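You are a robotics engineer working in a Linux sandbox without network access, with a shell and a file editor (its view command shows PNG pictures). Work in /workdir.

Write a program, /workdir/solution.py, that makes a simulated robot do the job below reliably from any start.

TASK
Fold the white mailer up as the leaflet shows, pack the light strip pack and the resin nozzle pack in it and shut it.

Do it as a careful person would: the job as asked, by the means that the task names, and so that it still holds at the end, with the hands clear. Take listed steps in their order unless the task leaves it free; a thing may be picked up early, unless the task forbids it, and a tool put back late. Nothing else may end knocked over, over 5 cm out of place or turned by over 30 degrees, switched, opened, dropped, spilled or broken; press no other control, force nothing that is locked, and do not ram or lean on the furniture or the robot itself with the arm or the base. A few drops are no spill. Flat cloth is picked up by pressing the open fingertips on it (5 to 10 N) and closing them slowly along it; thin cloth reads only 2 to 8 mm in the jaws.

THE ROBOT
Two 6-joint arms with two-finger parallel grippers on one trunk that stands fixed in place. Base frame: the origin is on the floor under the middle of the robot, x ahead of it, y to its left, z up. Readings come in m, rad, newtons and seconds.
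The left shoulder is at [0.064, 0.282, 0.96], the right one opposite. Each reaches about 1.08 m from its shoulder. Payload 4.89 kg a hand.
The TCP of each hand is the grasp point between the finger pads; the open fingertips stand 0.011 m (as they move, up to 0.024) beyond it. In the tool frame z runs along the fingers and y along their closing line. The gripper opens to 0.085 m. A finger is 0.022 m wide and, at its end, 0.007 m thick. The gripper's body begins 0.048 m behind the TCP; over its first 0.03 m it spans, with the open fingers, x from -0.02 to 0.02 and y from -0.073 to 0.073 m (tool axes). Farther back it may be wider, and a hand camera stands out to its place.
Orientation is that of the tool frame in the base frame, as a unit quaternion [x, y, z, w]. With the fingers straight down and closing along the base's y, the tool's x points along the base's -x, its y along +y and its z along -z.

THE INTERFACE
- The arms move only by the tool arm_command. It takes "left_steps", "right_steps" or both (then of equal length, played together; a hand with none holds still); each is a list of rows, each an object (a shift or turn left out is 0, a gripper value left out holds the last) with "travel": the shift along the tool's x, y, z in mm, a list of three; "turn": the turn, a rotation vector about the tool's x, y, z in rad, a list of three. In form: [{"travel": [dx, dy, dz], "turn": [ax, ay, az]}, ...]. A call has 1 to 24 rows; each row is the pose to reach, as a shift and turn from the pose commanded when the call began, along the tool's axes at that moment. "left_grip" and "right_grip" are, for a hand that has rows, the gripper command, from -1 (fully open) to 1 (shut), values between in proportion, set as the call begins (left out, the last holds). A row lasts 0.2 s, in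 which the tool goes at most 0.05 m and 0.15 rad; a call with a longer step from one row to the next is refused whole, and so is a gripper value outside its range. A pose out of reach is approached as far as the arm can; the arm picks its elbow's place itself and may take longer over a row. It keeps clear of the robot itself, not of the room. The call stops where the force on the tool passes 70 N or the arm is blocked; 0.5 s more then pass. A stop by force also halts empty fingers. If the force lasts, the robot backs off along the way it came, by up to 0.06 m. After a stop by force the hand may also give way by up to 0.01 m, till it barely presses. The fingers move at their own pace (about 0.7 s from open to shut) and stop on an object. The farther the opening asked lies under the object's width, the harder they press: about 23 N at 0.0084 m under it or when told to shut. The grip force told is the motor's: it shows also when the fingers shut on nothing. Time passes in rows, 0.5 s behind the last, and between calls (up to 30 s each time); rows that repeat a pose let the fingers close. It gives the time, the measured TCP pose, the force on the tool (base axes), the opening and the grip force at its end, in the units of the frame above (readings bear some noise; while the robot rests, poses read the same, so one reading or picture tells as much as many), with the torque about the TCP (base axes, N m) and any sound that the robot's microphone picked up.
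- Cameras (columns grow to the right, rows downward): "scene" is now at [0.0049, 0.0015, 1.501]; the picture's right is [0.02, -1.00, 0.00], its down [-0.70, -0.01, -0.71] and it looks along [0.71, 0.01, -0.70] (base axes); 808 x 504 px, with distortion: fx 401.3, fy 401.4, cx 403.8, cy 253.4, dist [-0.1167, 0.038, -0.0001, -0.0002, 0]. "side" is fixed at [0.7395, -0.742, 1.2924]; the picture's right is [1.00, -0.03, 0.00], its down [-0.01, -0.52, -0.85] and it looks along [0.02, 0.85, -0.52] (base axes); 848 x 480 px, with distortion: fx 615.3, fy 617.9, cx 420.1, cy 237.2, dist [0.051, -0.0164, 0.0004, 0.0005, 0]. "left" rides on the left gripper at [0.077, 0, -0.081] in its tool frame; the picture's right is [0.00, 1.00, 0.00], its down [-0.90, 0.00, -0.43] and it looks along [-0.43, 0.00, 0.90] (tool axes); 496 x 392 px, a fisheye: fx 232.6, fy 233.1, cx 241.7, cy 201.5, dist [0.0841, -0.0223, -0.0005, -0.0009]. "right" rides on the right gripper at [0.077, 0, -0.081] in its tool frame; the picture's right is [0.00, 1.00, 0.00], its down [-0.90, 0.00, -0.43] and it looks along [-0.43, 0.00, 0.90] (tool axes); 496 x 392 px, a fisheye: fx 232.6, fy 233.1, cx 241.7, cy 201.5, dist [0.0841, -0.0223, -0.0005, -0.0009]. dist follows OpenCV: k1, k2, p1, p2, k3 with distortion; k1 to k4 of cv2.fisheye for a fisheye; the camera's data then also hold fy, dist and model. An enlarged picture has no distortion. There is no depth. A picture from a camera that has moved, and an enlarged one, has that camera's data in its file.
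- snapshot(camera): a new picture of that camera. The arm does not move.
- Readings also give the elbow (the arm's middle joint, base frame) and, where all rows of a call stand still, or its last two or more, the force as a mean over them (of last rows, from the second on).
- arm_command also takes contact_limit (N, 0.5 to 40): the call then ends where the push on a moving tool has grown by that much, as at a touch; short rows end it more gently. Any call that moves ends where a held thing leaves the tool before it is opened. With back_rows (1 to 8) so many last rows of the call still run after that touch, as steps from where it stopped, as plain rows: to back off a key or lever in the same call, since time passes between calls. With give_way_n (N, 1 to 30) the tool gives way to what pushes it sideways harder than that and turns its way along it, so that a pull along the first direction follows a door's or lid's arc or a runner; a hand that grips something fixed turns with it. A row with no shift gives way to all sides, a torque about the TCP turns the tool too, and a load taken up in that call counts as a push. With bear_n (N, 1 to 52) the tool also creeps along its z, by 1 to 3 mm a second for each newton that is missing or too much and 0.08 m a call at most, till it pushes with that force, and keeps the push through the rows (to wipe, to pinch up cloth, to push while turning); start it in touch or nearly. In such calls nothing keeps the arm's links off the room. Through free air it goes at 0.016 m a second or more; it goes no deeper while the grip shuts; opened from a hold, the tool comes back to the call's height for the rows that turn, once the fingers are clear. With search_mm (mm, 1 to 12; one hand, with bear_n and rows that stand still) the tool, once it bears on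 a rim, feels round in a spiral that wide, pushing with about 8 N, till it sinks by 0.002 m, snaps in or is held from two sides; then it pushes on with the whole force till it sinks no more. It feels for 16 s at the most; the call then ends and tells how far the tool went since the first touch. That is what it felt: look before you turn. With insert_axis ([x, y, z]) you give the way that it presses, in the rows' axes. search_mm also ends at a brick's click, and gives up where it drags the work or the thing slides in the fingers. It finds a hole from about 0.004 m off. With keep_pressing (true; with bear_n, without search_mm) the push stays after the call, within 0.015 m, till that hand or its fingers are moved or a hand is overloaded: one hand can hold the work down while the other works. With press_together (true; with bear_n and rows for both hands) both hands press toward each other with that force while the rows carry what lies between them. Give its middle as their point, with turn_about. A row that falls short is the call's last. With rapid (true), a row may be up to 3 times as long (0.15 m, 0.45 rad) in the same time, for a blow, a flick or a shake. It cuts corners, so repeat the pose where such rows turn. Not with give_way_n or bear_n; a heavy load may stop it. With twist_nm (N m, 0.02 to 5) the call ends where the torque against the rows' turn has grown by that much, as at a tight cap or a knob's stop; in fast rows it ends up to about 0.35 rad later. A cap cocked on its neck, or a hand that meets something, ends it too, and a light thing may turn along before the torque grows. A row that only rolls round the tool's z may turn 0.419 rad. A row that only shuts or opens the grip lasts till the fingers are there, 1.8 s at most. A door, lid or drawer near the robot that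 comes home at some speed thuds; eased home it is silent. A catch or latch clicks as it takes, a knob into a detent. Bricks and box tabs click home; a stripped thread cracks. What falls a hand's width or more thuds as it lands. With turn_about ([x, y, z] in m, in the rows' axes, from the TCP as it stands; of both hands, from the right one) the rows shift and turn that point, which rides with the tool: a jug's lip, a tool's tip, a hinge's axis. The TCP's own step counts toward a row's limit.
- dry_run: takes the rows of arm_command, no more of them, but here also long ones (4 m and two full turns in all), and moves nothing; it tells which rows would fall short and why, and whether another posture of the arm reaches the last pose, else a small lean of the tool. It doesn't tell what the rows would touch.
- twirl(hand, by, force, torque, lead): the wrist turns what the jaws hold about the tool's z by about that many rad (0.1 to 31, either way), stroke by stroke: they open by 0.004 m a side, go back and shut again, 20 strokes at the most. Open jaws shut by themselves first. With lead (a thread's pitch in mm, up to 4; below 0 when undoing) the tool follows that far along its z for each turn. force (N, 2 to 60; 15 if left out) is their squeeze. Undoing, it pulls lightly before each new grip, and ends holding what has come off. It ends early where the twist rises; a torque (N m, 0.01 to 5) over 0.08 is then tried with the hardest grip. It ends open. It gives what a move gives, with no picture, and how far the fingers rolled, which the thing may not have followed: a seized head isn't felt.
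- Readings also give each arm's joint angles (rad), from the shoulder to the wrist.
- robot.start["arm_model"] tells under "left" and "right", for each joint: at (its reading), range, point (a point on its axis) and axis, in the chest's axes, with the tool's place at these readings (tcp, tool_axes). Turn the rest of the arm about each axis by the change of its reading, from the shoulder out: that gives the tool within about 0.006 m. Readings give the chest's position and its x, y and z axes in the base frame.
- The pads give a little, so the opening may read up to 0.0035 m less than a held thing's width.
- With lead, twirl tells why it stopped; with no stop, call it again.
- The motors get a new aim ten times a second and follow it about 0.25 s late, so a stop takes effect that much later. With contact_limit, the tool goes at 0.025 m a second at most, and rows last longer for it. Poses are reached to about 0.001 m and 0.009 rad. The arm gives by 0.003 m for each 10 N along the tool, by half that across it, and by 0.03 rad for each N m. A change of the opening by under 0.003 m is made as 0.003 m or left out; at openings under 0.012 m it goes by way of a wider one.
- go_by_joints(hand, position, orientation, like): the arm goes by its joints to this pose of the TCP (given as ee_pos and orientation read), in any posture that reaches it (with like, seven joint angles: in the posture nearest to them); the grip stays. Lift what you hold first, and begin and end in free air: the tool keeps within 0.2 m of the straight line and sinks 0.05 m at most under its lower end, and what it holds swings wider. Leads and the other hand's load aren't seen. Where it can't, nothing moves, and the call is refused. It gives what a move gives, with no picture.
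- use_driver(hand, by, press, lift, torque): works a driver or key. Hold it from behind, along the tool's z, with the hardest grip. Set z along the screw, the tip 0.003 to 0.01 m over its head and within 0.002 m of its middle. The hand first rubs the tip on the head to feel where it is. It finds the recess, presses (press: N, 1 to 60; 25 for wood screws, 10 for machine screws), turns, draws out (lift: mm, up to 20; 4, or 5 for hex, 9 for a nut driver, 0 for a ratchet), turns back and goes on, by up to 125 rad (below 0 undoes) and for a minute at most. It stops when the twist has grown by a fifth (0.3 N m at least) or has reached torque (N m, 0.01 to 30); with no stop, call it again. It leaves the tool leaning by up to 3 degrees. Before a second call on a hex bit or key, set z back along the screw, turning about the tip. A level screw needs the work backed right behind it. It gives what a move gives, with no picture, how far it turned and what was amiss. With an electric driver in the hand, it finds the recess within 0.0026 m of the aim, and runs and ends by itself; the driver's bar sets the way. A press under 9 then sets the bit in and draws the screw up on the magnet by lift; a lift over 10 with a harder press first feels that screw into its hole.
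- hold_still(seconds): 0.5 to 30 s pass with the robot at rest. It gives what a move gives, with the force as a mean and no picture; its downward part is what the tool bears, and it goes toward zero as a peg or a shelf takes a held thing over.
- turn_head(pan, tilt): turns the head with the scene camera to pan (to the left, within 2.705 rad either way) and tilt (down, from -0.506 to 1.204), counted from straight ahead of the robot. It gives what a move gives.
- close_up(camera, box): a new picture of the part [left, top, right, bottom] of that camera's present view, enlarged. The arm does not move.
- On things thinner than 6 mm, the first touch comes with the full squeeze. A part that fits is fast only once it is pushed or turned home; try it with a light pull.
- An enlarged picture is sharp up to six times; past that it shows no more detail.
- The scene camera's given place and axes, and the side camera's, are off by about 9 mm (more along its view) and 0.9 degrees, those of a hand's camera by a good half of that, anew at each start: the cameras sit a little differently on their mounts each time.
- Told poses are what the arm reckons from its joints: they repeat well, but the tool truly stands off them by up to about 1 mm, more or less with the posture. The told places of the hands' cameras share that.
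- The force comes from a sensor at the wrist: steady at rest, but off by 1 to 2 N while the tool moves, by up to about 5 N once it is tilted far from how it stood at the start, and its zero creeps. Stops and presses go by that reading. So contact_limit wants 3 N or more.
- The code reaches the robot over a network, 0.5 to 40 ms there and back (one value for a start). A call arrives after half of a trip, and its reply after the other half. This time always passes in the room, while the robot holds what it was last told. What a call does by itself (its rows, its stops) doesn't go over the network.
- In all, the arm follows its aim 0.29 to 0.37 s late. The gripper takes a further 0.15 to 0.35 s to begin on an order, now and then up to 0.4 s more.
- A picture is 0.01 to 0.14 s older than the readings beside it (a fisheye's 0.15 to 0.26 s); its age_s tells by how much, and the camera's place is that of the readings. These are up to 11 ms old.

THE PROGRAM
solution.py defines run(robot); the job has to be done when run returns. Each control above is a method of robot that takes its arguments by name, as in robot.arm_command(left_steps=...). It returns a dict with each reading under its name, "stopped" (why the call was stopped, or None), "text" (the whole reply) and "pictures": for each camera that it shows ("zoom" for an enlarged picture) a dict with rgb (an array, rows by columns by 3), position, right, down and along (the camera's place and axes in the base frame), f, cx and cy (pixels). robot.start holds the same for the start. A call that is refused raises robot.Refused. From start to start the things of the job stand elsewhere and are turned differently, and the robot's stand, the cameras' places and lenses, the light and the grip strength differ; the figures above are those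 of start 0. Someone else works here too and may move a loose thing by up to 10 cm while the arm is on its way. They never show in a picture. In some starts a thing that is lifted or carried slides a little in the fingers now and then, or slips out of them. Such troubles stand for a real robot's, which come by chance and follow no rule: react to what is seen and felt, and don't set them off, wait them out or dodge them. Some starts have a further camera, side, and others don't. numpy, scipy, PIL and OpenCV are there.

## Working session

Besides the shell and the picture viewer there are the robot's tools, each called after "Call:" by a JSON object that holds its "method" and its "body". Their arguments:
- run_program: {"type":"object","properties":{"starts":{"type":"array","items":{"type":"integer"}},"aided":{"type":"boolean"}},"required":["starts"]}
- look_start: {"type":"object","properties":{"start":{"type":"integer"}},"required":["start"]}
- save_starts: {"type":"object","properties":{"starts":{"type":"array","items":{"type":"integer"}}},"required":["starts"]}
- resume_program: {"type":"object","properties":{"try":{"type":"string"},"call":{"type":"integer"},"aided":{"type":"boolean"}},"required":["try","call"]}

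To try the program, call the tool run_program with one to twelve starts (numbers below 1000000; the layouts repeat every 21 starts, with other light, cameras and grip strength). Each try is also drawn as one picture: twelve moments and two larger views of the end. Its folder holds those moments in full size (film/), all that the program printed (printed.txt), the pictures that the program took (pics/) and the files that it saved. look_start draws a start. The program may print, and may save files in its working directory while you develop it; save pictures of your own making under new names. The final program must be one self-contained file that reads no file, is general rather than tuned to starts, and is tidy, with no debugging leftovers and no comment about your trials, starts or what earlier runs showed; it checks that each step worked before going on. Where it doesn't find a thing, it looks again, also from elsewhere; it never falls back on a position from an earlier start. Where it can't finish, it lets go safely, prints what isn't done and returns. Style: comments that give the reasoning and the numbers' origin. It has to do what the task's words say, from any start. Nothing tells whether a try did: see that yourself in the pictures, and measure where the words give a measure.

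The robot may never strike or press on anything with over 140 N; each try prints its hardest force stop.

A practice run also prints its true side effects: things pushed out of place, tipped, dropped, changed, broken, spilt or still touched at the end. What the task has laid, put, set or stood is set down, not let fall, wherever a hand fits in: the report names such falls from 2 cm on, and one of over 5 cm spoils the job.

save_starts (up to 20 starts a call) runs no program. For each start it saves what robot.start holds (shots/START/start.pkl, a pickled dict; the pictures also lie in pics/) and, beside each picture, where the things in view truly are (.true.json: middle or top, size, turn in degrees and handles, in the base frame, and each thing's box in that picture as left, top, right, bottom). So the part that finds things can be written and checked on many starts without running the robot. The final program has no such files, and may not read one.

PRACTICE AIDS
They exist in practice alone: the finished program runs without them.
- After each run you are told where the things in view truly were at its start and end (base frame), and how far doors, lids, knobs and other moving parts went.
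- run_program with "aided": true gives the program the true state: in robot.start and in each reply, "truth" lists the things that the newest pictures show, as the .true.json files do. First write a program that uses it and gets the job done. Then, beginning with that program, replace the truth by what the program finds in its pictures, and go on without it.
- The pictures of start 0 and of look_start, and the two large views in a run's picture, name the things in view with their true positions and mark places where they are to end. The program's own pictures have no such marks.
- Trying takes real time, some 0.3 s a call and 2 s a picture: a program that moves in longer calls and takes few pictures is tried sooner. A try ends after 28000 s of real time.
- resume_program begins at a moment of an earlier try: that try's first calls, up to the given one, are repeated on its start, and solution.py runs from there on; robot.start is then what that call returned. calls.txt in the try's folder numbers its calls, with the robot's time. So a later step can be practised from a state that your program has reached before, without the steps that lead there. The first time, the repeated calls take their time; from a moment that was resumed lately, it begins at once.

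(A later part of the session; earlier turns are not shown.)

```bash
cd /workdir && cat src/b_vision.py
```

```text
# ------------------------------------------------------------------------------------------------
# The mailer's shape: measured on enlarged pictures of the flat blank, scaled by its known size.
# u runs to the right, v from the base's middle toward the lid; creases lie in the card's mid-plane.

def panel_table():
    """Each panel's parent, a point on its crease, the crease's axis and its outline when flat."""
    def both_halves(half):
        return half + [(-u, v) for u, v in reversed(half)]

    panels = {
        "base": (None, 54 * V, -U, both_halves([(88.2, -54), (88.2, 54)])),
        "front": ("base", -54 * V, -U, both_halves([(84.8, -113.2), (84.8, -54)])),
        "back": ("base", 54 * V, U, both_halves([(84.8, 54), (84.8, 113.2)])),
        "lid": ("back", 113.2 * V, U, both_halves([(77.1, 113.2), (77.1, 217.5)])),
        "tuck": ("lid", 217.5 * V, U, both_halves([(72.2, 217.5), (72.2, 250), (66.3, 264.4), (52, 270.3)])),
    }
    ear = [(84.8, 57.2), (130.3, 57.3), (134.2, 61.3), (134.2, 94.7), (109.3, 109), (84.8, 111.6)]
    wing = [(77.1, 114.5), (88.7, 118), (100.6, 125.8), (114.5, 141.6), (126.5, 160), (126.5, 193.2), (77.1, 210.3)]
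    for side, hand in HAND.items():
        for name, parent, outline in (
                ("front ear", "front", [(u, -v) for u, v in ear]), ("back ear", "back", ear), ("wing", "lid", wing),
                ("wall", "base", [(88.2, -54), (93, -55.4), (147.1, -55.4), (147.1, 55.4), (93, 55.4), (88.2, 54)]),
                ("top", f"{hand} wall", [(147.1, -51.5), (154.1, -51.5), (154.1, 51.5), (147.1, 51.5)]),
                ("inner", f"{hand} top", [(154.1, -51.5), (210.1, -48.2), (210.1, 48.2), (154.1, 51.5)])):
            panels[f"{hand} {name}"] = (parent, side * outline[0][0] * U, -side * V,
                                        [(side * u, v) for u, v in outline])
    return panels


def sides_of(outline):
    """Start, end and outward normal of each side of a convex outline."""
    start = np.array(outline, float)
    end = np.roll(start, -1, axis=0)
    normal = (end - start) @ [[0, -1], [1, 0]]
    normal *= (np.sign(((start - start.mean(0)) * normal).sum(1)) / np.linalg.norm(normal, axis=1))[:, None]
    return start, end, normal


PANELS = panel_table()
SIDES = [sides_of(panel[3]) for panel in PANELS.values()]


def within(index, points):
    start, _, normal = SIDES[index]
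    return (points[:, :2] @ normal.T < (start * normal).sum(1)).all(1)


def edge_table():
    """Points 4 mm apart along all outlines: panel, place, outward normal and whether the card is cut there."""
    outlines = [(index, 1, sides) for index, sides in enumerate(SIDES)]
    for u in (-81.2, 81.2):
        for v in (-28, 28):
            slot = [(u - 2.25, v - 11.3), (u + 2.25, v - 11.3), (u + 2.25, v + 11.3), (u - 2.25, v + 11.3)]
            outlines.append((0, -1, sides_of(slot)))
    rows = []
    for index, sense, sides in outlines:
        for start, end, normal in zip(*sides):
            count = max(1, int(np.linalg.norm(end - start) / 4))
            rows += [(index, sense, *(start + (end - start) * (k + 0.5) / count), 0, *(sense * normal), 0)
                     for k in range(count)]
    rows = np.array(rows)
    point, outward, slot = rows[:, 2:5], rows[:, 5:8], rows[:, 1] < 0
    crease = np.any([within(index, point + outward) for index in range(len(SIDES))], axis=0)
    return rows[:, 0].astype(int), point, outward, slot | ~crease, slot


EDGE_PANEL, EDGE_POINT, EDGE_OUTWARD, EDGE_CUT, EDGE_SLOT = edge_table()


def carried_by(crease):
    """Which edge points move when this crease is folded."""
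    names = [crease]
    for name, panel in PANELS.items():
        if panel[0] in names:
            names.append(name)
    return np.isin(EDGE_PANEL, [list(PANELS).index(name) for name in names])


class Mailer:
    """The mailer as it stands: the frame of its base, and the degrees by which each crease is folded."""

    def __init__(self, frame, angles):
        placed = {None: (frame.axes, frame.point(Z * CARD / 2))}
        for name, (parent, pivot, axis, _) in PANELS.items():
            axes, origin = placed[parent]
            fold = turn(axis, angles.get(name, 0))
            placed[name] = axes @ fold, origin + axes @ (pivot - fold @ pivot)
        self.axes, self.origins = (np.array([placed[name][k] for name in PANELS]) for k in (0, 1))

    def outlines(self):
        return [origin + sides[0] @ axes[:, :2].T for origin, axes, sides in zip(self.origins, self.axes, SIDES)]

    def edge_points(self, face):
        """The edge points on the inner (face = 1) or outer (-1) face of the card."""
        flat = EDGE_POINT + np.outer(face, Z) * CARD / 2
        return self.origins[EDGE_PANEL] + np.einsum("nij,nj->ni", self.axes[EDGE_PANEL], flat)

    def first_hit(self, eye, points):
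        """How far the sight line through each point runs till it meets card, as a share of the way there."""
        nearest = np.full(len(points), np.inf)
        for index, (origin, axes) in enumerate(zip(self.origins, self.axes)):
            start, way = (eye - origin) @ axes, (points - eye) @ axes
            share = -start[2] / (way[:, 2] + 1e-9)
            nearest = np.where(within(index, start + share[:, None] * way), np.minimum(nearest, share), nearest)
        return nearest

    def edges(self, camera):
        """Where the picture has to step from white card to something darker, and in which direction.

        That is so against the background, and also against other card where the brown cut shows.
        """
        normal = self.axes[EDGE_PANEL, :, 2]
        outward = np.einsum("nij,nj->ni", self.axes[EDGE_PANEL], EDGE_OUTWARD)
        sight = camera.position - self.edge_points(0 * EDGE_PANEL)
        sight /= np.linalg.norm(sight, axis=1)[:, None]
        face = np.sign((normal * sight).sum(1))
        points = self.edge_points(face)
        cut_shows = EDGE_CUT & ((outward * sight).sum(1) > 0.3)
        along = np.cross(normal, outward)
        across = np.cross(along, sight)
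        across *= np.sign((across * (outward - normal * (face * cut_shows)[:, None])).sum(1))[:, None]
        end_on = np.linalg.norm(across, axis=1) < 0.3
        in_view = self.first_hit(camera.position, points) > 0.999
        against_room = np.isinf(self.first_hit(camera.position, points + 3 * across))
        pixels = camera.project(points)
        tangent = camera.project(points + along) - pixels
        step = tangent @ [[0, -1], [1, 0]] / np.linalg.norm(tangent, axis=1)[:, None]
        step *= np.sign(((camera.project(points + across) - pixels) * step).sum(1))[:, None]
        shown = in_view & ~end_on & (cut_shows | against_room | EDGE_SLOT) & camera.shows(pixels)
        return shown, face, pixels, step


# ------------------------------------------------------------------------------------------------
# Seeing

class Camera:
    """A picture and its camera. `error` corrects the mount: three turns (degrees), three shifts (mm)."""

    def __init__(self, picture, error):
        self.picture = picture
        axes = np.column_stack([picture["right"], picture["down"], picture["along"]])
        self.position = 1000 * np.array(picture["position"]) + axes @ error[3:]
        self.axes = axes @ Rotation.from_rotvec(np.radians(error[:3])).as_matrix()

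    def project(self, points):
        x, y, z = np.moveaxis((points - self.position) @ self.axes, -1, 0)
        picture, k = self.picture, self.picture.get("dist", np.zeros(4))
        radius = np.hypot(x, y) + 1e-9
        if picture.get("model") == "fisheye":
            angle = np.arctan2(radius, z)
            scale = angle * np.polyval([k[3], k[2], k[1], k[0], 1], angle ** 2) / radius
        else:
            z = np.maximum(z, 1)
            scale = np.polyval([k[1], k[0], 1], (radius / z) ** 2) / z
        return np.stack([picture["cx"] + picture["f"] * x * scale,
                         picture["cy"] + picture.get("fy", picture["f"]) * y * scale], axis=-1)

    def shows(self, pixels):
        inside = ((pixels > 5) & (pixels < np.array(self.picture["rgb"].shape[1::-1]) - 6)).all(-1)
        if "hands" in self.picture:
            inside &= sample(self.picture["hands"], np.atleast_3d(pixels.T).T).reshape(inside.shape) == 0
        return inside

    def whiteness(self, pixels):
        """The weakest colour channel: high on white card, low on the table and on all that is coloured."""
        if "white" not in self.picture:
            self.picture["white"] = cv2.GaussianBlur(self.picture["rgb"].min(2).astype("f4"), (0, 0), 0.6)
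        return sample(self.picture["white"], pixels)

    def drop_to(self, height, points):
        """Where the sight lines through these points meet a level plane."""
        way = points - self.position
        return self.position + way * ((height - self.position[2]) / way[..., 2:])


def sample(image, pixels):
    return cv2.remap(image, pixels.astype("f4"), None, cv2.INTER_LINEAR, borderMode=cv2.BORDER_REPLICATE)


def plan_grid(low, high, height, cell):
    x, y = np.meshgrid(np.arange(low[0], high[0], cell), np.arange(low[1], high[1], cell), indexing="ij")
    return np.stack([x, y, np.full(x.shape, height)], axis=-1)


def find_steps(camera, pixels, step, reach):
    """The offset (pixels) of the best step from bright to dark across each edge, and its strength (0 to 1)."""
    offsets = np.arange(-reach - 1.5, reach + 1.6, 0.5)
    line = pixels[:, None] + offsets[:, None] * step[:, None]
    # Averaging along the edge evens out the flutes that show in the cut.
    profile = sum(camera.whiteness(line + k * step[:, None, ::-1] * [1, -1]) for k in (-1.5, 0, 1.5)) / 3
    fall = profile[:, :-4] - profile[:, 4:]
    offsets = offsets[2:-2]
    best = 1 + (fall * (1 - 0.4 * (offsets / offsets[-1]) ** 2))[:, 1:-1].argmax(1)
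    before, peak, after = (fall[np.arange(len(fall)), best + k] for k in (-1, 0, 1))
    offset = offsets[best] + np.clip(0.25 * (after - before) / np.maximum(2 * peak - before - after, 1e-3), -0.5, 0.5)
    white = np.percentile(camera.picture["white"], 97)
    return offset, np.clip(peak / (0.12 * white) - 0.5, 0, 1)


def agreement(camera, mailer, part=True, reach=2):
    """How many of the expected edges are in the picture, and how many were expected."""
    shown, _, pixels, step = mailer.edges(camera)
    shown &= part
    return (find_steps(camera, pixels[shown], step[shown], reach)[1].sum(), shown.sum()) if shown.any() else (0, 0)


def fit(scenes, start, spread, reaches):
    """Adjusts parameters till the edges fit. `scenes` turns them into (camera, mailer) pairs.

    `spread` is how far each may be off at the outset; the search narrows through `reaches` (pixels).
    """
    start, spread = np.array(start, float), np.array(spread, float)
    shift = np.zeros(len(start))
    for reach in reaches:
        slopes, misses, strengths = [], [], []
        nudged = [scenes(start + spread * (shift + 0.01 * row)) for row in np.eye(len(start))]
        for k, (camera, mailer) in enumerate(scenes(start + spread * shift)):
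            shown, face, pixels, step = mailer.edges(camera)
            if shown.any():
                offset, strength = find_steps(camera, pixels[shown], step[shown], reach)
                moved = np.array([pairs[k][0].project(pairs[k][1].edge_points(face)) for pairs in nudged]) - pixels
                slopes.append((moved * step).sum(-1).T[shown] / 0.01)
                misses.append(offset)
                strengths.append(strength)
        if not slopes:
            break
        slope, miss, strength = map(np.concatenate, (slopes, misses, strengths))
        change = np.zeros(len(start))
        for scale in np.geomspace(reach, max(0.6, reach / 6), 6):
            # Fingers and shadows make false edges: what does not agree with the rest loses its weight.
            weighted = slope.T * strength / (1 + ((miss - slope @ change) / scale) ** 2) ** 2 / scale ** 2
            change = np.linalg.solve(weighted @ slope + np.eye(len(start)), weighted @ miss - shift)
        shift += change
    return start + spread * shift


def search_mailer(camera, near, angles, radius, yaws, cell=3):
    """Tries the mailer's silhouette at all places within `radius` of a frame, at each yaw."""
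    half = 150
    corner = near.origin[:2] - radius - half * cell
    grid = plan_grid(corner, 2 * near.origin[:2] - corner, near.origin[2], cell)
    plan = camera.whiteness(camera.project(grid))
    best = -np.inf, near
    for yaw in yaws:
        shape = np.zeros((2 * half, 2 * half), "u1")
        for outline in Mailer(Frame(near.origin, yaw), angles).outlines():
            cells = (camera.drop_to(near.origin[2], outline) - near.origin)[:, 1::-1] / cell + half
            cv2.fillConvexPoly(shape, np.round(cells).astype("i4"), 1)
        outside = cv2.dilate(shape, np.ones((13, 13), "u1")) - shape
        inside = shape - cv2.erode(shape, np.ones((13, 13), "u1"))
        contrast = cv2.matchTemplate(plan, (inside / inside.sum() - outside / outside.sum()).astype("f4"), cv2.TM_CCORR)
        if contrast.max() > best[0]:
            row, column = np.unravel_index(contrast.argmax(), contrast.shape)
            best = contrast.max(), Frame(grid[row + half, column + half], yaw)
    return best[1]


def table_grey(camera, blank):
    """The table's colour in this camera, taken 15 mm outside the flat blank's edges."""
    points = blank.edge_points(0 * EDGE_PANEL) + 15 * EDGE_OUTWARD @ blank.axes[0].T
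    pixels = camera.project(points)
    bare = np.isinf(blank.first_hit(camera.position, points)) & camera.shows(pixels)
    return np.median(sample(camera.picture["rgb"], pixels[None, bare])[0], axis=0) + 1.0


class Table:
    """The room to work in (base mm): the table's front and right edges, the mat's edge and the leaflet's foot."""

    def __init__(self, camera, near):
        blank = Mailer(near, {})
        covered = np.zeros(camera.picture["rgb"].shape[:2], "u1")
        for outline in blank.outlines():
            cv2.fillConvexPoly(covered, np.round(camera.project(outline)).astype("i4"), 1)
        covered = cv2.dilate(covered, np.ones((9, 9), "u1"))
        grid = plan_grid(near.origin[:2] - [330, 750], near.origin[:2] + 450, near.origin[2], 1.5)
        x, y, pixels = grid[:, 0, 0], grid[0, :, 1], camera.project(grid)
        seen = camera.shows(pixels) & (sample(covered, pixels) == 0)
        colours = cv2.GaussianBlur(sample(camera.picture["rgb"], pixels).astype("f4") + 1, (5, 1), 0)
        red, green, blue = np.moveaxis(np.log(colours / table_grey(camera, blank)), 2, 0)

        purple = (seen & (blue - green > 0.25) & (red > green)).sum(0) > 60
        self.left = y[purple].min() if purple.any() else y[-1]
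        band = (y < self.left - 15) & (y > self.left - 500)

        # The top is lighter than the table's front face: coming toward the robot, that is the first long step.
        plain = seen & (np.abs(blue - red) < 0.3)
        light = (red + green + blue) / 3
        step = np.clip(light[4:] - light[:-4], 0, 0.4) * (plain[4:] & plain[:-4])
        votes = step[:, band].mean(1) * (x[2:-2] < near.origin[0] + 60)
        if votes.max() < 0.04:
            raise Trouble("the table's front edge is not in view")
        last = np.flatnonzero(votes > 0.6 * votes.max())[-1]
        self.front = x[max(last - 5, 0) + votes[max(last - 5, 0):last + 1].argmax() + 2]

        # To the right of the blank, the table ends at the first change of tint that runs along all of it.
        tint = (blue - red)[np.abs(x - self.front - 180) < 160]
        votes = np.abs(np.median(tint[:, 8:] - tint[:, :-8], axis=0)) * (y[4:-4] < near.origin[1] - 260)
        self.right = y[np.flatnonzero(votes >= min(0.07, votes.max()))[-1] + 2]

        white = (seen & (light > 0.45))[:, band].mean(1) > 0.22
        self.back = x[white & (x > self.front + 300)].min(initial=x[-1])
        self.corners = np.array([(a, b, near.origin[2]) for a in (self.front, self.back) for b in (self.left, self.right)])

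    def carries(self, point):
        return self.front < point[0] < self.back + 30 and self.right - 20 < point[1] < self.left + 60


# The packs are cartons of 84 x 48 x 17 mm.
PACK = np.array([(u, v, z) for u in (-24, 24) for v in (-42, 42) for z in (0, 17)], float)
PACKS = ("light strip pack", "resin nozzle pack")
# The range of hue (degrees) and the least saturation: blue print, orange print and yellow cloth.
COLOURS = {"light strip pack": (200, 232, 0.28), "resin nozzle pack": (10, 34, 0.36), "duster": (38, 62, 0.4)}


def coloured(camera, name, grey):
    """Which pixels have this thing's colour, once the light's cast is taken out with the table's grey."""
    balanced = cv2.GaussianBlur(camera.picture["rgb"] * (grey.mean() / grey), (0, 0), 0.7).astype("f4")
    hue, saturation, value = cv2.split(cv2.cvtColor(balanced, cv2.COLOR_RGB2HSV))
    low, high, least = COLOURS[name]
    return ((hue > low) & (hue < high) & (saturation > least) & (value > 0.3 * grey.mean())).astype("u1")


def find_packs(camera, name, grey, height):
    """Frames (v along the pack) that fit patches of the pack's colour, each with its misfit in mm."""
    mm_per_pixel = 0.9 * (height - camera.position[2]) / camera.axes[2, 2] / camera.picture["f"]
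    # The white label splits the colour in two; 22 mm of closing joins the halves.
    join = np.ones((int(22 / mm_per_pixel) | 1,) * 2, "u1")
    colour = cv2.morphologyEx(coloured(camera, name, grey), cv2.MORPH_OPEN, np.ones((3, 3), "u1"))
    count, labels = cv2.connectedComponents(cv2.morphologyEx(colour, cv2.MORPH_CLOSE, join))
    directions = np.column_stack(cos_sin(np.arange(0, 360, 7.5)))
    found = []
    for label in range(1, count):
        pixels = np.argwhere(labels == label)[:, ::-1]
        if not 1200 < len(pixels) * mm_per_pixel ** 2 < 9000:
            continue
        extent = (pixels @ directions.T).max(0) + 0.5

        def misfit(place):
            corners = camera.project(Frame([*place[:2], height], place[2]).point(PACK))
            return ((corners @ directions.T).max(0) - extent) * mm_per_pixel

        sight = camera.axes @ np.r_[(pixels.mean(0) - [camera.picture["cx"], camera.picture["cy"]]), camera.picture["f"]]
        middle = camera.drop_to(height + 8, camera.position + sight)
        best = min((least_squares(misfit, [*middle[:2], yaw], loss="soft_l1") for yaw in (0, 45, 90, 135)),
                   key=lambda result: result.cost)
        found.append((np.sqrt(np.mean(best.fun ** 2)), Frame([*best.x[:2], height], best.x[2])))
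    return sorted(found, key=lambda pair: pair[0])


class Eyes:
    """Takes the pictures, and keeps what is known of how the two cameras in use sit on their mounts."""

    def __init__(self, hands):
        self.hands = hands
        self.errors = {"scene": np.zeros(6), "right": np.zeros(6)}
        self.greys = {}
        self.wide = None

    def shot(self, name):
        picture = self.hands.robot.snapshot(camera=name)["pictures"][name]
        if name == "scene":
            self.wide = picture
        return Camera(picture, self.errors[name])

    def zoom(self, points):
        """An enlarged scene picture of these points, with the parts marked that the hands hide."""
        pixels = Camera(self.wide, self.errors["scene"]).project(points)
        size = np.array(self.wide["rgb"].shape[1::-1])
        # 14 pixels of margin are 35 mm on the table; enlarging past six times shows nothing more.
        half = size / 2 * np.clip(((np.ptp(pixels, axis=0) + 28) / size).max(), 1 / 6, 1)
        middle = np.clip((pixels.min(0) + pixels.max(0)) / 2, half, size - half)
        box = [int(edge) for edge in np.r_[middle - half, middle + half]]
        picture = self.hands.robot.close_up(camera="scene", box=box)["pictures"]["zoom"]
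        camera = Camera(picture, self.errors["scene"])
        picture["hands"] = np.zeros(picture["rgb"].shape[:2], "u1")
        for side in HAND:
            point, axes = self.hands.pose(side)
            span = self.hands.opening(side) / 2 + 13
            for near, far, x, y in ((24, -20, 12, span), (-20, -100, 22, 70), (-100, -300, 50, 50)):
                corners = [(i * x, j * y, z) for i in (1, -1) for j in (1, -1) for z in (near, far)]
                hull = cv2.convexHull(camera.project(point + corners @ axes.T).clip(-3000, 3000).astype("i4"))
                cv2.fillConvexPoly(picture["hands"], hull, 255)
        return camera


def track(camera, box, folds, creases):
    """Fits the mailer's place and folds, beginning with the last ones. `creases` may have moved far.

    Returns the share of the expected edges that the picture bears out, the place and the folds.
    """
    def refine(box, folds, names, spread, reaches):
        def state(x):
            return Frame([*x[:2], box.origin[2]], x[2]), {**folds, **dict(zip(names, x[3:]))}

        start = [*box.origin[:2], box.yaw, *(folds[name] for name in names)]
        return state(fit(lambda x: [(camera, Mailer(*state(x)))], start, spread + [1.5] * len(names), reaches))

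    box, folds = refine(box, folds, [], [6, 6, 3], (16, 12, 8, 4))
    for crease in creases:
        def score(angle):
            found, expected = agreement(camera, Mailer(box, {**folds, crease: angle}), carried_by(crease), 3)
            return found - 0.4 * expected - 0.03 * abs(angle - folds[crease])

        folds = {**folds, crease: max(np.arange(-40, 131, 2.0), key=score)}
    box, folds = refine(box, folds, list(folds), [2, 2, 1], (8, 6, 4, 3, 2))
    found, expected = agreement(camera, Mailer(box, folds))
    return found / max(expected, 60), box, folds
```

```bash
cd /workdir && cat dev/aid.py dev/build.py dev/lg.sh dev/x2.py; cat dev/geo.py
```

```text
# ================================ development hooks ================================
import pickle, time
np.set_printoptions(precision=1, suppress=True, linewidth=200)
RESUME = None
QUIET = False
SHORT = {'front wall': 'front', 'back wall': 'back', 'lid': 'lid', 'tuck flap': 'tuck'}
for s_ in ('right ', 'left '):
    for a_, b_ in (('front ear', 'front ear'), ('back ear', 'back ear'), ('lid wing', 'wing'), ('outer wall', 'wall'), ('wall top', 'top'), ('inner wall', 'inner')):
        SHORT[s_ + a_] = s_ + b_
def ab(n): return n if ' ' not in n else n[0].upper() + {'front ear': 'fe', 'back ear': 'be', 'wing': 'wing', 'wall': 'out', 'top': 'top', 'inner': 'in'}[n.split(' ', 1)[1]]
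def t_angles(T): return {SHORT[t['name'][13:]]: t['now'] for t in T if 'now' in t and t['name'][13:] in SHORT}
def t_thing(T, name='white mailer'):
    for t in T:
        if t['name'] == name: return t
class Proxy:
    def __init__(s, r): s.r = r; s.start = r.start; s.Refused = r.Refused; s.n = 0; s.T = r.start.get('truth', []); s.t0 = time.time()
    def __getattr__(s, k):
        f = getattr(s.r, k)
        def g(**a):
            s.n += 1; r = f(**a)
            if k in ('snapshot', 'close_up'): s.T = r.get('truth', [])
            return r
        return g
def note(*a):
    with open('full.log', 'a') as f: print(*a, file=f)
def keep(kind, **d):
    with open('data.pkl', 'ab') as f: pickle.dump((kind, d), f)
def slim(p):
    p = {k: v for k, v in p.items() if k != 'white'}
    p['rgb'] = cv2.imencode('.png', p['rgb'])[1]
    if 'hands' in p: p['hands'] = cv2.imencode('.png', p['hands'])[1]
    return p
def truth_text(self, box):
    T = self.hands.robot.T; m = t_thing(T); A = t_angles(T)
    d = '' if m is None else ' box %s %.0f t%s' % (box.local(np.array(m['centre']) * 1000).round().astype(int), wrap(m['yaw'] - box.yaw), m['tilt'])
    old = getattr(self, 'old', {}); ch = {k: v for k, v in A.items() if abs(v - old.get(k, 0)) >= 1.5}
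    self.old = {**old, **ch}
    return d + ' ' + ' '.join(f'{ab(k)}={v:.0f}' for k, v in ch.items())
def _log(self, tag, side=RIGHT):
    H = self.hands; p, R = self.box.local_pose(H.pose(side), side); w = H.opening(side)
    F = self.box.axes.T @ H.force(side) * [side, 1, 1]
    if not QUIET: self.eyes.zoom(self.box.point([(-200, -110, 0), (200, 110, 220)]))
    note(f"  {tag}: #{H.robot.n} t={H.reply['time_s']:.0f}", (p + R @ [0, 0, tip_depth(w)]).round().astype(int), 'F', F.round().astype(int), 'w%.0f' % w + ('' if QUIET else truth_text(self, self.box)))
def _seen(self, camera, creases, box, folds, share):
    T = self.hands.robot.T; A = t_angles(T)
    keep('look', n=self.hands.robot.n, pic=slim(camera.picture), error=self.eyes.errors['scene'], box=(self.box.origin, self.box.yaw), folds=dict(self.folds), creases=creases, truth=T)
    err = ' '.join(f'{ab(k)}:{folds[k]:.0f}/{A.get(k, np.nan):.0f}' for k in folds if k in creases or abs(folds[k] - A.get(k, folds[k])) > 5)
    note(f'  look #{self.hands.robot.n} {share:.2f} moved', self.box.local(box.origin)[:2].round().astype(int), '%.1f' % (box.yaw - self.box.yaw), '|' + truth_text(self, box), '|', err)
def _calibrated(self, pictures, first, x, scenes):
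    keep('cal', pics=[slim(p) for p in pictures], first=slim(first.picture), x=x, truth=self.hands.robot.T)
    note('  calibrated', x[:4], np.round(x[4:], 2).tolist(), ['%.2f' % (a / max(b, 1)) for a, b in (agreement(*p) for p in scenes(x))], truth_text(self, Frame(x[:3], x[3])))
def _pack_seen(self, camera, name, height, found):
    t = t_thing(self.hands.robot.T, name); H = self.hands
    keep('pack', n=H.robot.n, pic=slim(camera.picture), error=self.eyes.errors['right'], name=name, height=height, grey=self.eyes.greys['right'], truth=t, pose=H.pose(RIGHT))
    s = '' if t is None else 'true %s %.0f t%s' % (self.box.local(np.array(t['centre']) * 1000).round(), wrap(t['yaw'] - self.box.yaw - 90, 180), t['tilt'])
    note(f'  {name} #{H.robot.n}', s, ['%.1f %s %.0f' % (m, self.box.local(f.origin)[:2], wrap(f.yaw - self.box.yaw, 180)) for m, f in found[:2]])
def _begins(self, name):
    H = self.hands; e = self.eyes
    st = dict(name=name, n=H.robot.n, box=(self.box.origin, self.box.yaw), folds=self.folds, unsure=self.unsure, table=self.table and vars(self.table), errors=e.errors, greys=e.greys,
              wide=e.wide and {**{k: v for k, v in e.wide.items() if k != 'white'}, 'rgb': e.wide['rgb'].shape}, aim=H.aim, old=getattr(self, 'old', {}))
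    pickle.dump(st, open('state_%d.pkl' % H.robot.n, 'wb'))
    note(f"== {name} #{H.robot.n} t={H.reply['time_s']:.0f} real {time.time() - H.robot.t0:.0f}", st['table'] and {k: round(v) for k, v in st['table'].items() if k != 'corners'} if 'front and' in name else '')
def _resumed(self, steps):
    if not RESUME: return steps
    st = pickle.loads(RESUME); self.hands.robot.n = st['n']; self.box = Frame(*st['box']); self.folds = st['folds']; self.unsure = st.get('unsure', set()); self.old = st['old']
    if st['table']: self.table = Table.__new__(Table); vars(self.table).update(st['table'])
    e = self.eyes; e.errors = st['errors']; e.greys = st['greys']; e.wide = st['wide'] and {**st['wide'], 'rgb': np.zeros(st['wide']['rgb'], 'u1')}; self.hands.aim = st['aim']
    return steps[[n for n, _ in steps].index(st['name']):]
def _troubled(self):
    import traceback, sys
    note('TROUBLE', sys.exc_info()[1], [f'{f.name}:{f.lineno}' for f in traceback.extract_tb(sys.exc_info()[2])][1:])
    if self.eyes.wide: self.log('trouble')
    self.count = getattr(self, 'count', 0) + 1
    if self.count > MAX_TROUBLES: raise SystemExit
MAX_TROUBLES = 1
Bench.log = _log; Bench.seen = _seen; Bench.calibrated = _calibrated; Bench.pack_seen = _pack_seen; Bench.begins = _begins; Bench.resumed = _resumed; Bench.troubled = _troubled
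Bench.touched = lambda self, p, w: note('  felt %.1f w%.0f' % ((p[0] + p[1] @ [0, 0, tip_depth(w)])[2] - CARD, w))
_call = Hands.call
def _logged_call(self, rows, openings, options):
    why = _call(self, rows, openings, options)
    heard = re.findall('heard:.*', self.reply['text'])
    if heard: note('    #%d' % self.robot.n, heard)
    with open('calls.log', 'a') as f:
        extra = [l for l in self.reply['text'].split('\n') if not re.match(r'(left_|right_|time_s|chest|head|truth|(left|right) joints allow)', l)]
        f.write('#%d t=%.1f %s n=%d %s %s e=%s F=%s | %s\n' % (self.robot.n, self.reply['time_s'], list(rows), len(next(iter(rows.values()))), openings, {k: v for k, v in options.items() if k != 'insert_axis'},
                [(self.pose(s)[0] - self.aim[s][0]).round(1).tolist() for s in rows], [self.force(s).round().tolist() for s in HAND], ' '.join(extra)[:400]))
    return why
Hands.call = _logged_call
_run = run
def run(robot):
    p = Proxy(robot)
    try: _run(p)
    except SystemExit: pass
    note('END #%d real %.0f' % (p.n, time.time() - p.t0))
"""build.py final | dev [NAME=VALUE ...] [state.pkl] [extra.py]"""
import sys,glob
src=''.join(open(f).read() for f in sorted(glob.glob('/workdir/src/*.py')))
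if sys.argv[1]=='final': src=''.join(l for l in src.splitlines(True) if not l.rstrip().endswith('#dev'))
else:
    src+=open('/workdir/dev/aid.py').read()
    for a in sys.argv[2:]:
        if a.endswith('.pkl'): src+='RESUME = %r\n'%open(a,'rb').read()
        elif a.endswith('.py'): src+=open('/workdir/dev/'+a).read()
        else: src+=a+'\n'
open('/workdir/solution.py','w').write(src)
compile(src,'solution.py','exec')
#!/bin/bash
# short log: drops uneventful looks
for r in "$@"; do echo "##### $r"; python3 - "$r" <<'PY'
import sys,re
for l in open(f'/workdir/runs/{sys.argv[1]}/full.log'):
    l=l.rstrip()
    if l.startswith('  felt'): continue
    m=re.match(r'  look #\d+ ([\d.]+) moved \[ *(-?\d+) +(-?\d+)\] (-?[\d.]+) \| box \[ *(-?\d+) +(-?\d+) +(-?\d+)\] (-?\d+) t(\d+) (.*)\| ?(.*)',l)
    if m:
        g=m.groups()
        if float(g[0])>=0.8 and max(abs(int(g[i])) for i in (1,2,4,5))<3 and abs(float(g[3]))<1 and abs(int(g[7]))<2 and not g[9].strip(): continue
    print(re.sub(r' +',' ',l).replace('| box','|')[:200])
PY
done
def run(robot):
    p = Proxy(robot); job = Job(p); job.resumed(job.steps()); H = job.hands
    def tr():
        job.eyes.zoom(np.vstack(Mailer(job.box, {}).outlines())); m = t_thing(p.T)
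        return Frame([m['centre'][0]*1000, m['centre'][1]*1000, job.box.origin[2]], m['yaw'])
    job.box = tr()
    def trial(tag, shift, swing, loops, radius, force, step=11, opening=85, v=0):
        b = job.box; mid = np.array([0, v, 0]); s = b.point(mid)
        n = max(int(np.linalg.norm(shift) / 10), 12 * loops, 2)
        way = []
        for t in np.linspace(0, 1, n + 1)[1:]:
            c, sn = cos_sin(360 * loops * t)
            pos = s + np.r_[shift, 0] * t + radius * np.array([1 - c, sn, 0]); yaw = b.yaw + swing * t
            way.append(Frame(pos - turn(Z, yaw) @ mid, yaw))
        spin = wrap(-90 - b.yaw - swing / 2, 180)
        axes = attitude(spin=spin)
        job.travel(RIGHT, tips_at((0, v, 14), axes, opening), opening, 60)
        job.press(RIGHT, force)
        pose = job.here(RIGHT)
        job.bear(RIGHT, force, *[b.local_pose(f.pose(pose, RIGHT), RIGHT) for f in way], step=step, still=3)
        F = H.force(RIGHT); e = H.pose(RIGHT)[0] - H.aim[RIGHT][0]
        job.box = way[-1]; job.let_go(RIGHT)
        job.box = tr()
        note(tag, 'asked', shift, swing, 'got', (job.box.point(mid) - s)[:2].round(1), '%.1f' % wrap(job.box.yaw - b.yaw), 'F', F, 'e', e, 'now', job.box.origin, job.box.yaw)
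    trial('straight14', [90, 0], 0, 0, 0, 14)
    trial('straight25', [-60, 0], 0, 0, 0, 25)
    trial('slow8', [60, 0], 0, 0, 0, 8, step=5)
    trial('loop20 x2', [0, 0], -30, 2, 20, 14)
    trial('loop20 x2 fast turn', [0, 0], -50, 2, 20, 14)
    trial('loop20 x2 25N', [0, 0], 50, 2, 20, 25)
    trial('loop30 x2', [0, 0], -50, 2, 30, 14, step=20)
    trial('loop20 w50', [0, 0], -4, 1, 20, 14, opening=50)
    trial('straight turn', [0, -60], -6, 0, 0, 14)
    note('END')
import numpy as np, cv2, pickle
from scipy.spatial.transform import Rotation as Rot
from scipy.spatial import ConvexHull, cKDTree
def _r(ax,a): return Rot.from_rotvec(np.asarray(ax,float)*a).as_matrix()
def mx(P): return [(-u,v) for u,v in P]
def my(P): return [(u,-v) for u,v in P]
def sym(P): return P+mx(P)[::-1]
EAR=[(84.8,57.2),(130.3,57.3),(134.2,61.3),(134.2,94.7),(109.3,109),(84.8,111.6)]
WING=[(77.1,114.5),(88.7,118),(100.6,125.8),(114.5,141.6),(126.5,160),(126.5,193.2),(77.1,210.3)]
OUT=[(88.2,-54),(93,-55.4),(147.1,-55.4),(147.1,55.4),(93,55.4),(88.2,54)]
TOP=[(147.1,-51.5),(154.1,-51.5),(154.1,51.5),(147.1,51.5)]
INN=[(154.1,-51.5),(210.1,-48.2),(210.1,48.2),(154.1,51.5)]
PAN={'base':(None,None,None,[(-88.2,-54),(88.2,-54),(88.2,54),(-88.2,54)]),
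 'front':('base',(0,-54),(-1,0),sym([(84.8,-54),(84.8,-113.2)])),
 'back':('base',(0,54),(1,0),sym([(84.8,54),(84.8,113.2)])),
 'lid':('back',(0,113.2),(1,0),sym([(77.1,113.2),(77.1,217.5)])),
 'tuck':('lid',(0,217.5),(1,0),sym([(72.2,217.5),(72.2,250),(66.3,264.4),(52,270.3)]))}
for s,n in ((1,'R'),(-1,'L')):
    f=(lambda P:P) if s>0 else mx
    PAN[n+'fe']=('front',(s*84.8,0),(0,-s),f(my(EAR))); PAN[n+'be']=('back',(s*84.8,0),(0,-s),f(EAR))
    PAN[n+'wing']=('lid',(s*77.1,0),(0,-s),f(WING)); PAN[n+'out']=('base',(s*88.2,0),(0,-s),f(OUT))
    PAN[n+'top']=(n+'out',(s*147.1,0),(0,-s),f(TOP)); PAN[n+'in']=(n+'top',(s*154.1,0),(0,-s),f(INN))
def frames(A):
    T={'base':(np.eye(3),np.array([0,0,1.4]))}
    for n,(par,p,ax,_) in PAN.items():
        if par is None: continue
        R,t=T[par]; Q=_r((*ax,0),np.radians(A.get(n,0))); p=np.array([*p,0.])
        T[n]=(R@Q,t+R@(p-Q@p))
    return T
def poly_sdf(P,Q):
    P=np.asarray(P,float); a=P; b=np.roll(P,-1,0); e=b-a
    w=Q[:,None,:]-a; t=np.clip((w*e).sum(-1)/(e*e).sum(-1),0,1)
    d=np.linalg.norm(w-t[...,None]*e,axis=-1).min(1)
    cr=e[:,0]*w[...,1]-e[:,1]*w[...,0]
    return np.where((cr>=0).all(1)|(cr<=0).all(1),-d,d)
def panel_dist(n,T,X):
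    R,t=T[n]; L=(X-t)@R; a=poly_sdf(PAN[n][3],L[:,:2]); b=np.abs(L[:,2])-1.4
    return np.hypot(np.maximum(a,0),np.maximum(b,0))+np.minimum(np.maximum(a,b),0)
def boxv(x,y,z): return np.array([(a,b,c) for a in x for b in y for c in z],float)
def prism(yz,hx): return np.array([(s*hx,y,z) for y,z in yz for s in (-1,1)],float)
def bar(a,b,r,hx): return prism([(p[0]+r*np.cos(t),p[1]+r*np.sin(t)) for p in (a,b) for t in np.arange(8)*np.pi/4],hx)
def tipz(w): return -77.5+np.sqrt(57.5**2-(w/2-5.6)**2)+44.3
def grip_parts(w):
    G={}; tz=tipz(w); h=w/2
    ang=np.arcsin((37-0)/57.5)-np.arcsin((h-5.6)/57.5)
    kn=np.array([30.6,-83.5])+31.8*np.array([np.cos(ang-0.13),np.sin(ang-0.13)])
    for s,n in ((1,'+'),(-1,'-')):
        m=np.array([1,s,1.])
        G['pad'+n]=boxv((-11,11),(h,h+6.5),(tz-37.5,tz))*m
        G['backing'+n]=prism([(h+6,tz-6),(h+10,tz-6),(h+12.5,tz-10),(h+12.5,tz-38),(h+6,tz-38)],7.5)*m
        G['follower'+n]=bar((h+7.6,tz-44.3),(h+25.6,tz-50.8),6,14)*m
        G['link'+n]=bar((13.2,-77.5),(h+7.6,tz-44.3),6,17.5)*m
        G['coupler'+n]=bar(kn,(h+25.6,tz-50.8),6,15)*m
        G['driver'+n]=bar((30.6,-83.5),kn,7,6)*m
    G['palm']=prism([(-22,-48.5),(22,-48.5),(41,-78),(37,-100),(-37,-100),(-41,-78)],19.5)
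    cyl=lambda r,z0,z1:np.array([(r*np.cos(t),r*np.sin(t),z) for t in np.arange(16)*np.pi/8 for z in (z0,z1)])
    G['body']=cyl(38,-98,-190)
    G['box']=boxv((-54,-31),(-14,14),(-120,-81))
    G['cam']=np.array([(x,y,z) for x,z in ((63,-92),(86,-82),(97,-105),(74,-116)) for y in (-13,13)],float)
    G['stalk']=np.array([(x,y,z) for x,z in ((36,-126),(36,-116),(72,-110),(70,-100)) for y in (-5,5)],float)
    return G
def surf(Vs,d):
    H=ConvexHull(Vs); out=[]
    for tri in H.simplices:
        a,b,c=Vs[tri]; n=int(max(np.linalg.norm(b-a),np.linalg.norm(c-a),np.linalg.norm(c-b))/d)+1
        out+=[a+(b-a)*i/n+(c-a)*j/n for i in range(n+1) for j in range(n+1-i)]
    out=np.array(out); _,i=np.unique(np.round(out/(d*0.6)),axis=0,return_index=True)
    return np.vstack([out[i],Vs])
_c={}
def grip_cloud(w):
    w=int(round(w))
    if w not in _c:
        G=grip_parts(w); P=[surf(v,2.5 if k[:3] in('pad','bac') else 4 if k!='body' else 8) for k,v in G.items()]
        _c[w]=(np.vstack(P),np.concatenate([[k]*len(p) for k,p in zip(G,P)]))
    return _c[w]
def clear(p,R,w,A,lim=8,skip=()):
    """p: TCP in mailer frame mm. returns list of (dist,panel,part,point)"""
    C,N=grip_cloud(w); X=p+C@R.T; T=frames(A); out=[]
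    for n in PAN:
        if n in skip: continue
        d=panel_dist(n,T,X); i=d.argmin()
        if d[i]<lim:
            out.append((round(d[i],1),n,str(N[i]),np.round(X[i]).astype(int).tolist()))
            m=~np.char.startswith(N,'pad')&~np.char.startswith(N,'backing')
            if not m[i]:
                j=np.where(m)[0][d[m].argmin()]
                if d[j]<lim: out.append((round(d[j],1),n,str(N[j]),np.round(X[j]).astype(int).tolist()))
    i=X[:,2].argmin()
    if X[i,2]<lim: out.append((round(X[i,2],1),'table',str(N[i]),[]))
    return [(float(a),*b) for a,*b in sorted(out)]
# ---- arms
AM=pickle.load(open('/workdir/shots/0/start.pkl','rb'))['arm_model']
JI=[0,1,3,4,5,6]
def fk(h,q):
    m=AM[h]; R=np.eye(3); t=np.array([0,0,0.96]); pts=[];axs=[]
    for k,j in enumerate(JI):
        p=np.array(m['point'][j]); a=np.array(m['axis'][j]); a=a/np.linalg.norm(a)
        pts.append(t+R@p); axs.append(R@a)
        Q=_r(a,q[k]-m['at'][j]); t=t+R@(p-Q@p); R=R@Q
    return t+R@np.array(m['tcp']),R@np.array(m['tool_axes']).T,np.array(pts),np.array(axs)
def q0(h): return np.array(AM[h]['at'])[JI]
def ik(h,p,R,q=None):
    q=(q0(h) if q is None else q).copy()
    for it in range(200):
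        P,Q,pts,axs=fk(h,q); e=np.r_[p-P,Rot.from_matrix(R@Q.T).as_rotvec()*0.3]
        if np.linalg.norm(e)<1e-4: break
        J=np.vstack([np.cross(axs,P-pts).T,axs.T*0.3]); dq=J.T@np.linalg.solve(J@J.T+1e-4*np.eye(6),e)
        q+=dq*min(1,0.2/np.abs(dq).max())
    rg=np.array(AM[h]['range'])[JI]
    return q,np.linalg.norm(e),np.minimum(q-rg[:,0],rg[:,1]-q).min()
def capsules(h,q):
    P,Q,p,a=fk(h,q); n=a[3]*np.sign(np.dot(p[4]-p[3],a[3])); z=Q[:,2]; w3=p[5]-z*0.1; f=(w3-p[4])/0.1
    return [(p[2],p[3],0.042),(p[3]-n*0.055,p[4]-n*0.06,0.042),(p[4]-f*0.058,p[4]+f*0.05,0.042),(w3-z*0.058,p[5]+z*0.04,0.042)]
def arm_cloud(h,q,w):
    P,Q,_,_=fk(h,q); C,N=grip_cloud(w); X=[P+C[::3]@Q.T/1000]; r=[np.zeros(len(X[0]))]
    for a,b,rr in capsules(h,q): X.append(np.linspace(a,b,25)); r.append(np.full(25,rr))
    return np.vstack(X),np.concatenate(r)
def hands_gap(ql,wl,qr,wr):
    A,ra=arm_cloud('left',ql,wl); B,rb=arm_cloud('right',qr,wr)
    from scipy.spatial.distance import cdist
    return (cdist(A,B)-ra[:,None]-rb).min()*1000
def draw(A,hands,az=-30,el=30,sz=420,sc=1.0,ctr=(0,20,70)):
    az,el=np.radians([az,el]); d=np.array([np.sin(-az)*np.cos(el),np.cos(az)*np.cos(el),-np.sin(el)])
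    r=np.cross(d,[0,0,1.]); r/=np.linalg.norm(r); dn=np.cross(d,r); M=np.array([r,dn,d])
    im=np.full((sz,sz,3),90,'u1'); zb=np.full((sz,sz),1e9); T=frames(A)
    def hull(Vs,col):
        H=ConvexHull(Vs); S=(Vs-ctr)@M.T*sc+[sz/2,sz/2,0]
        for tri,eq in zip(H.simplices,H.equations):
            if eq[:3]@d>-1e-3: continue
            t=S[tri]; m=np.zeros((sz,sz),'u1'); cv2.fillConvexPoly(m,np.round(t[:,:2]*16).astype('i4'),1,8,4)
            ys,xs=np.nonzero(m); n=M@eq[:3]; z=t[0,2]-(n[0]*(xs-t[0,0])+n[1]*(ys-t[0,1]))/n[2]; z=np.clip(z,t[:,2].min(),t[:,2].max())
            k=z<zb[ys,xs]; zb[ys[k],xs[k]]=z[k]; im[ys[k],xs[k]]=np.array(col)*(0.6+0.4*eq[:3]@np.array([0.3,-0.5,0.81]))
    for i,(n,v) in enumerate(PAN.items()):
        R,t=T[n]; hull(np.array([(a,b,c) for a,b in v[3] for c in (-1.4,1.4)])@R.T+t,(255,255-(i%3)*15,255-(i%4)*15))
    for (p,R,w),col in zip(hands,((90,140,255),(255,160,90))):
        for k,v in grip_parts(w).items(): hull(p+v@R.T,col)
    return im
```

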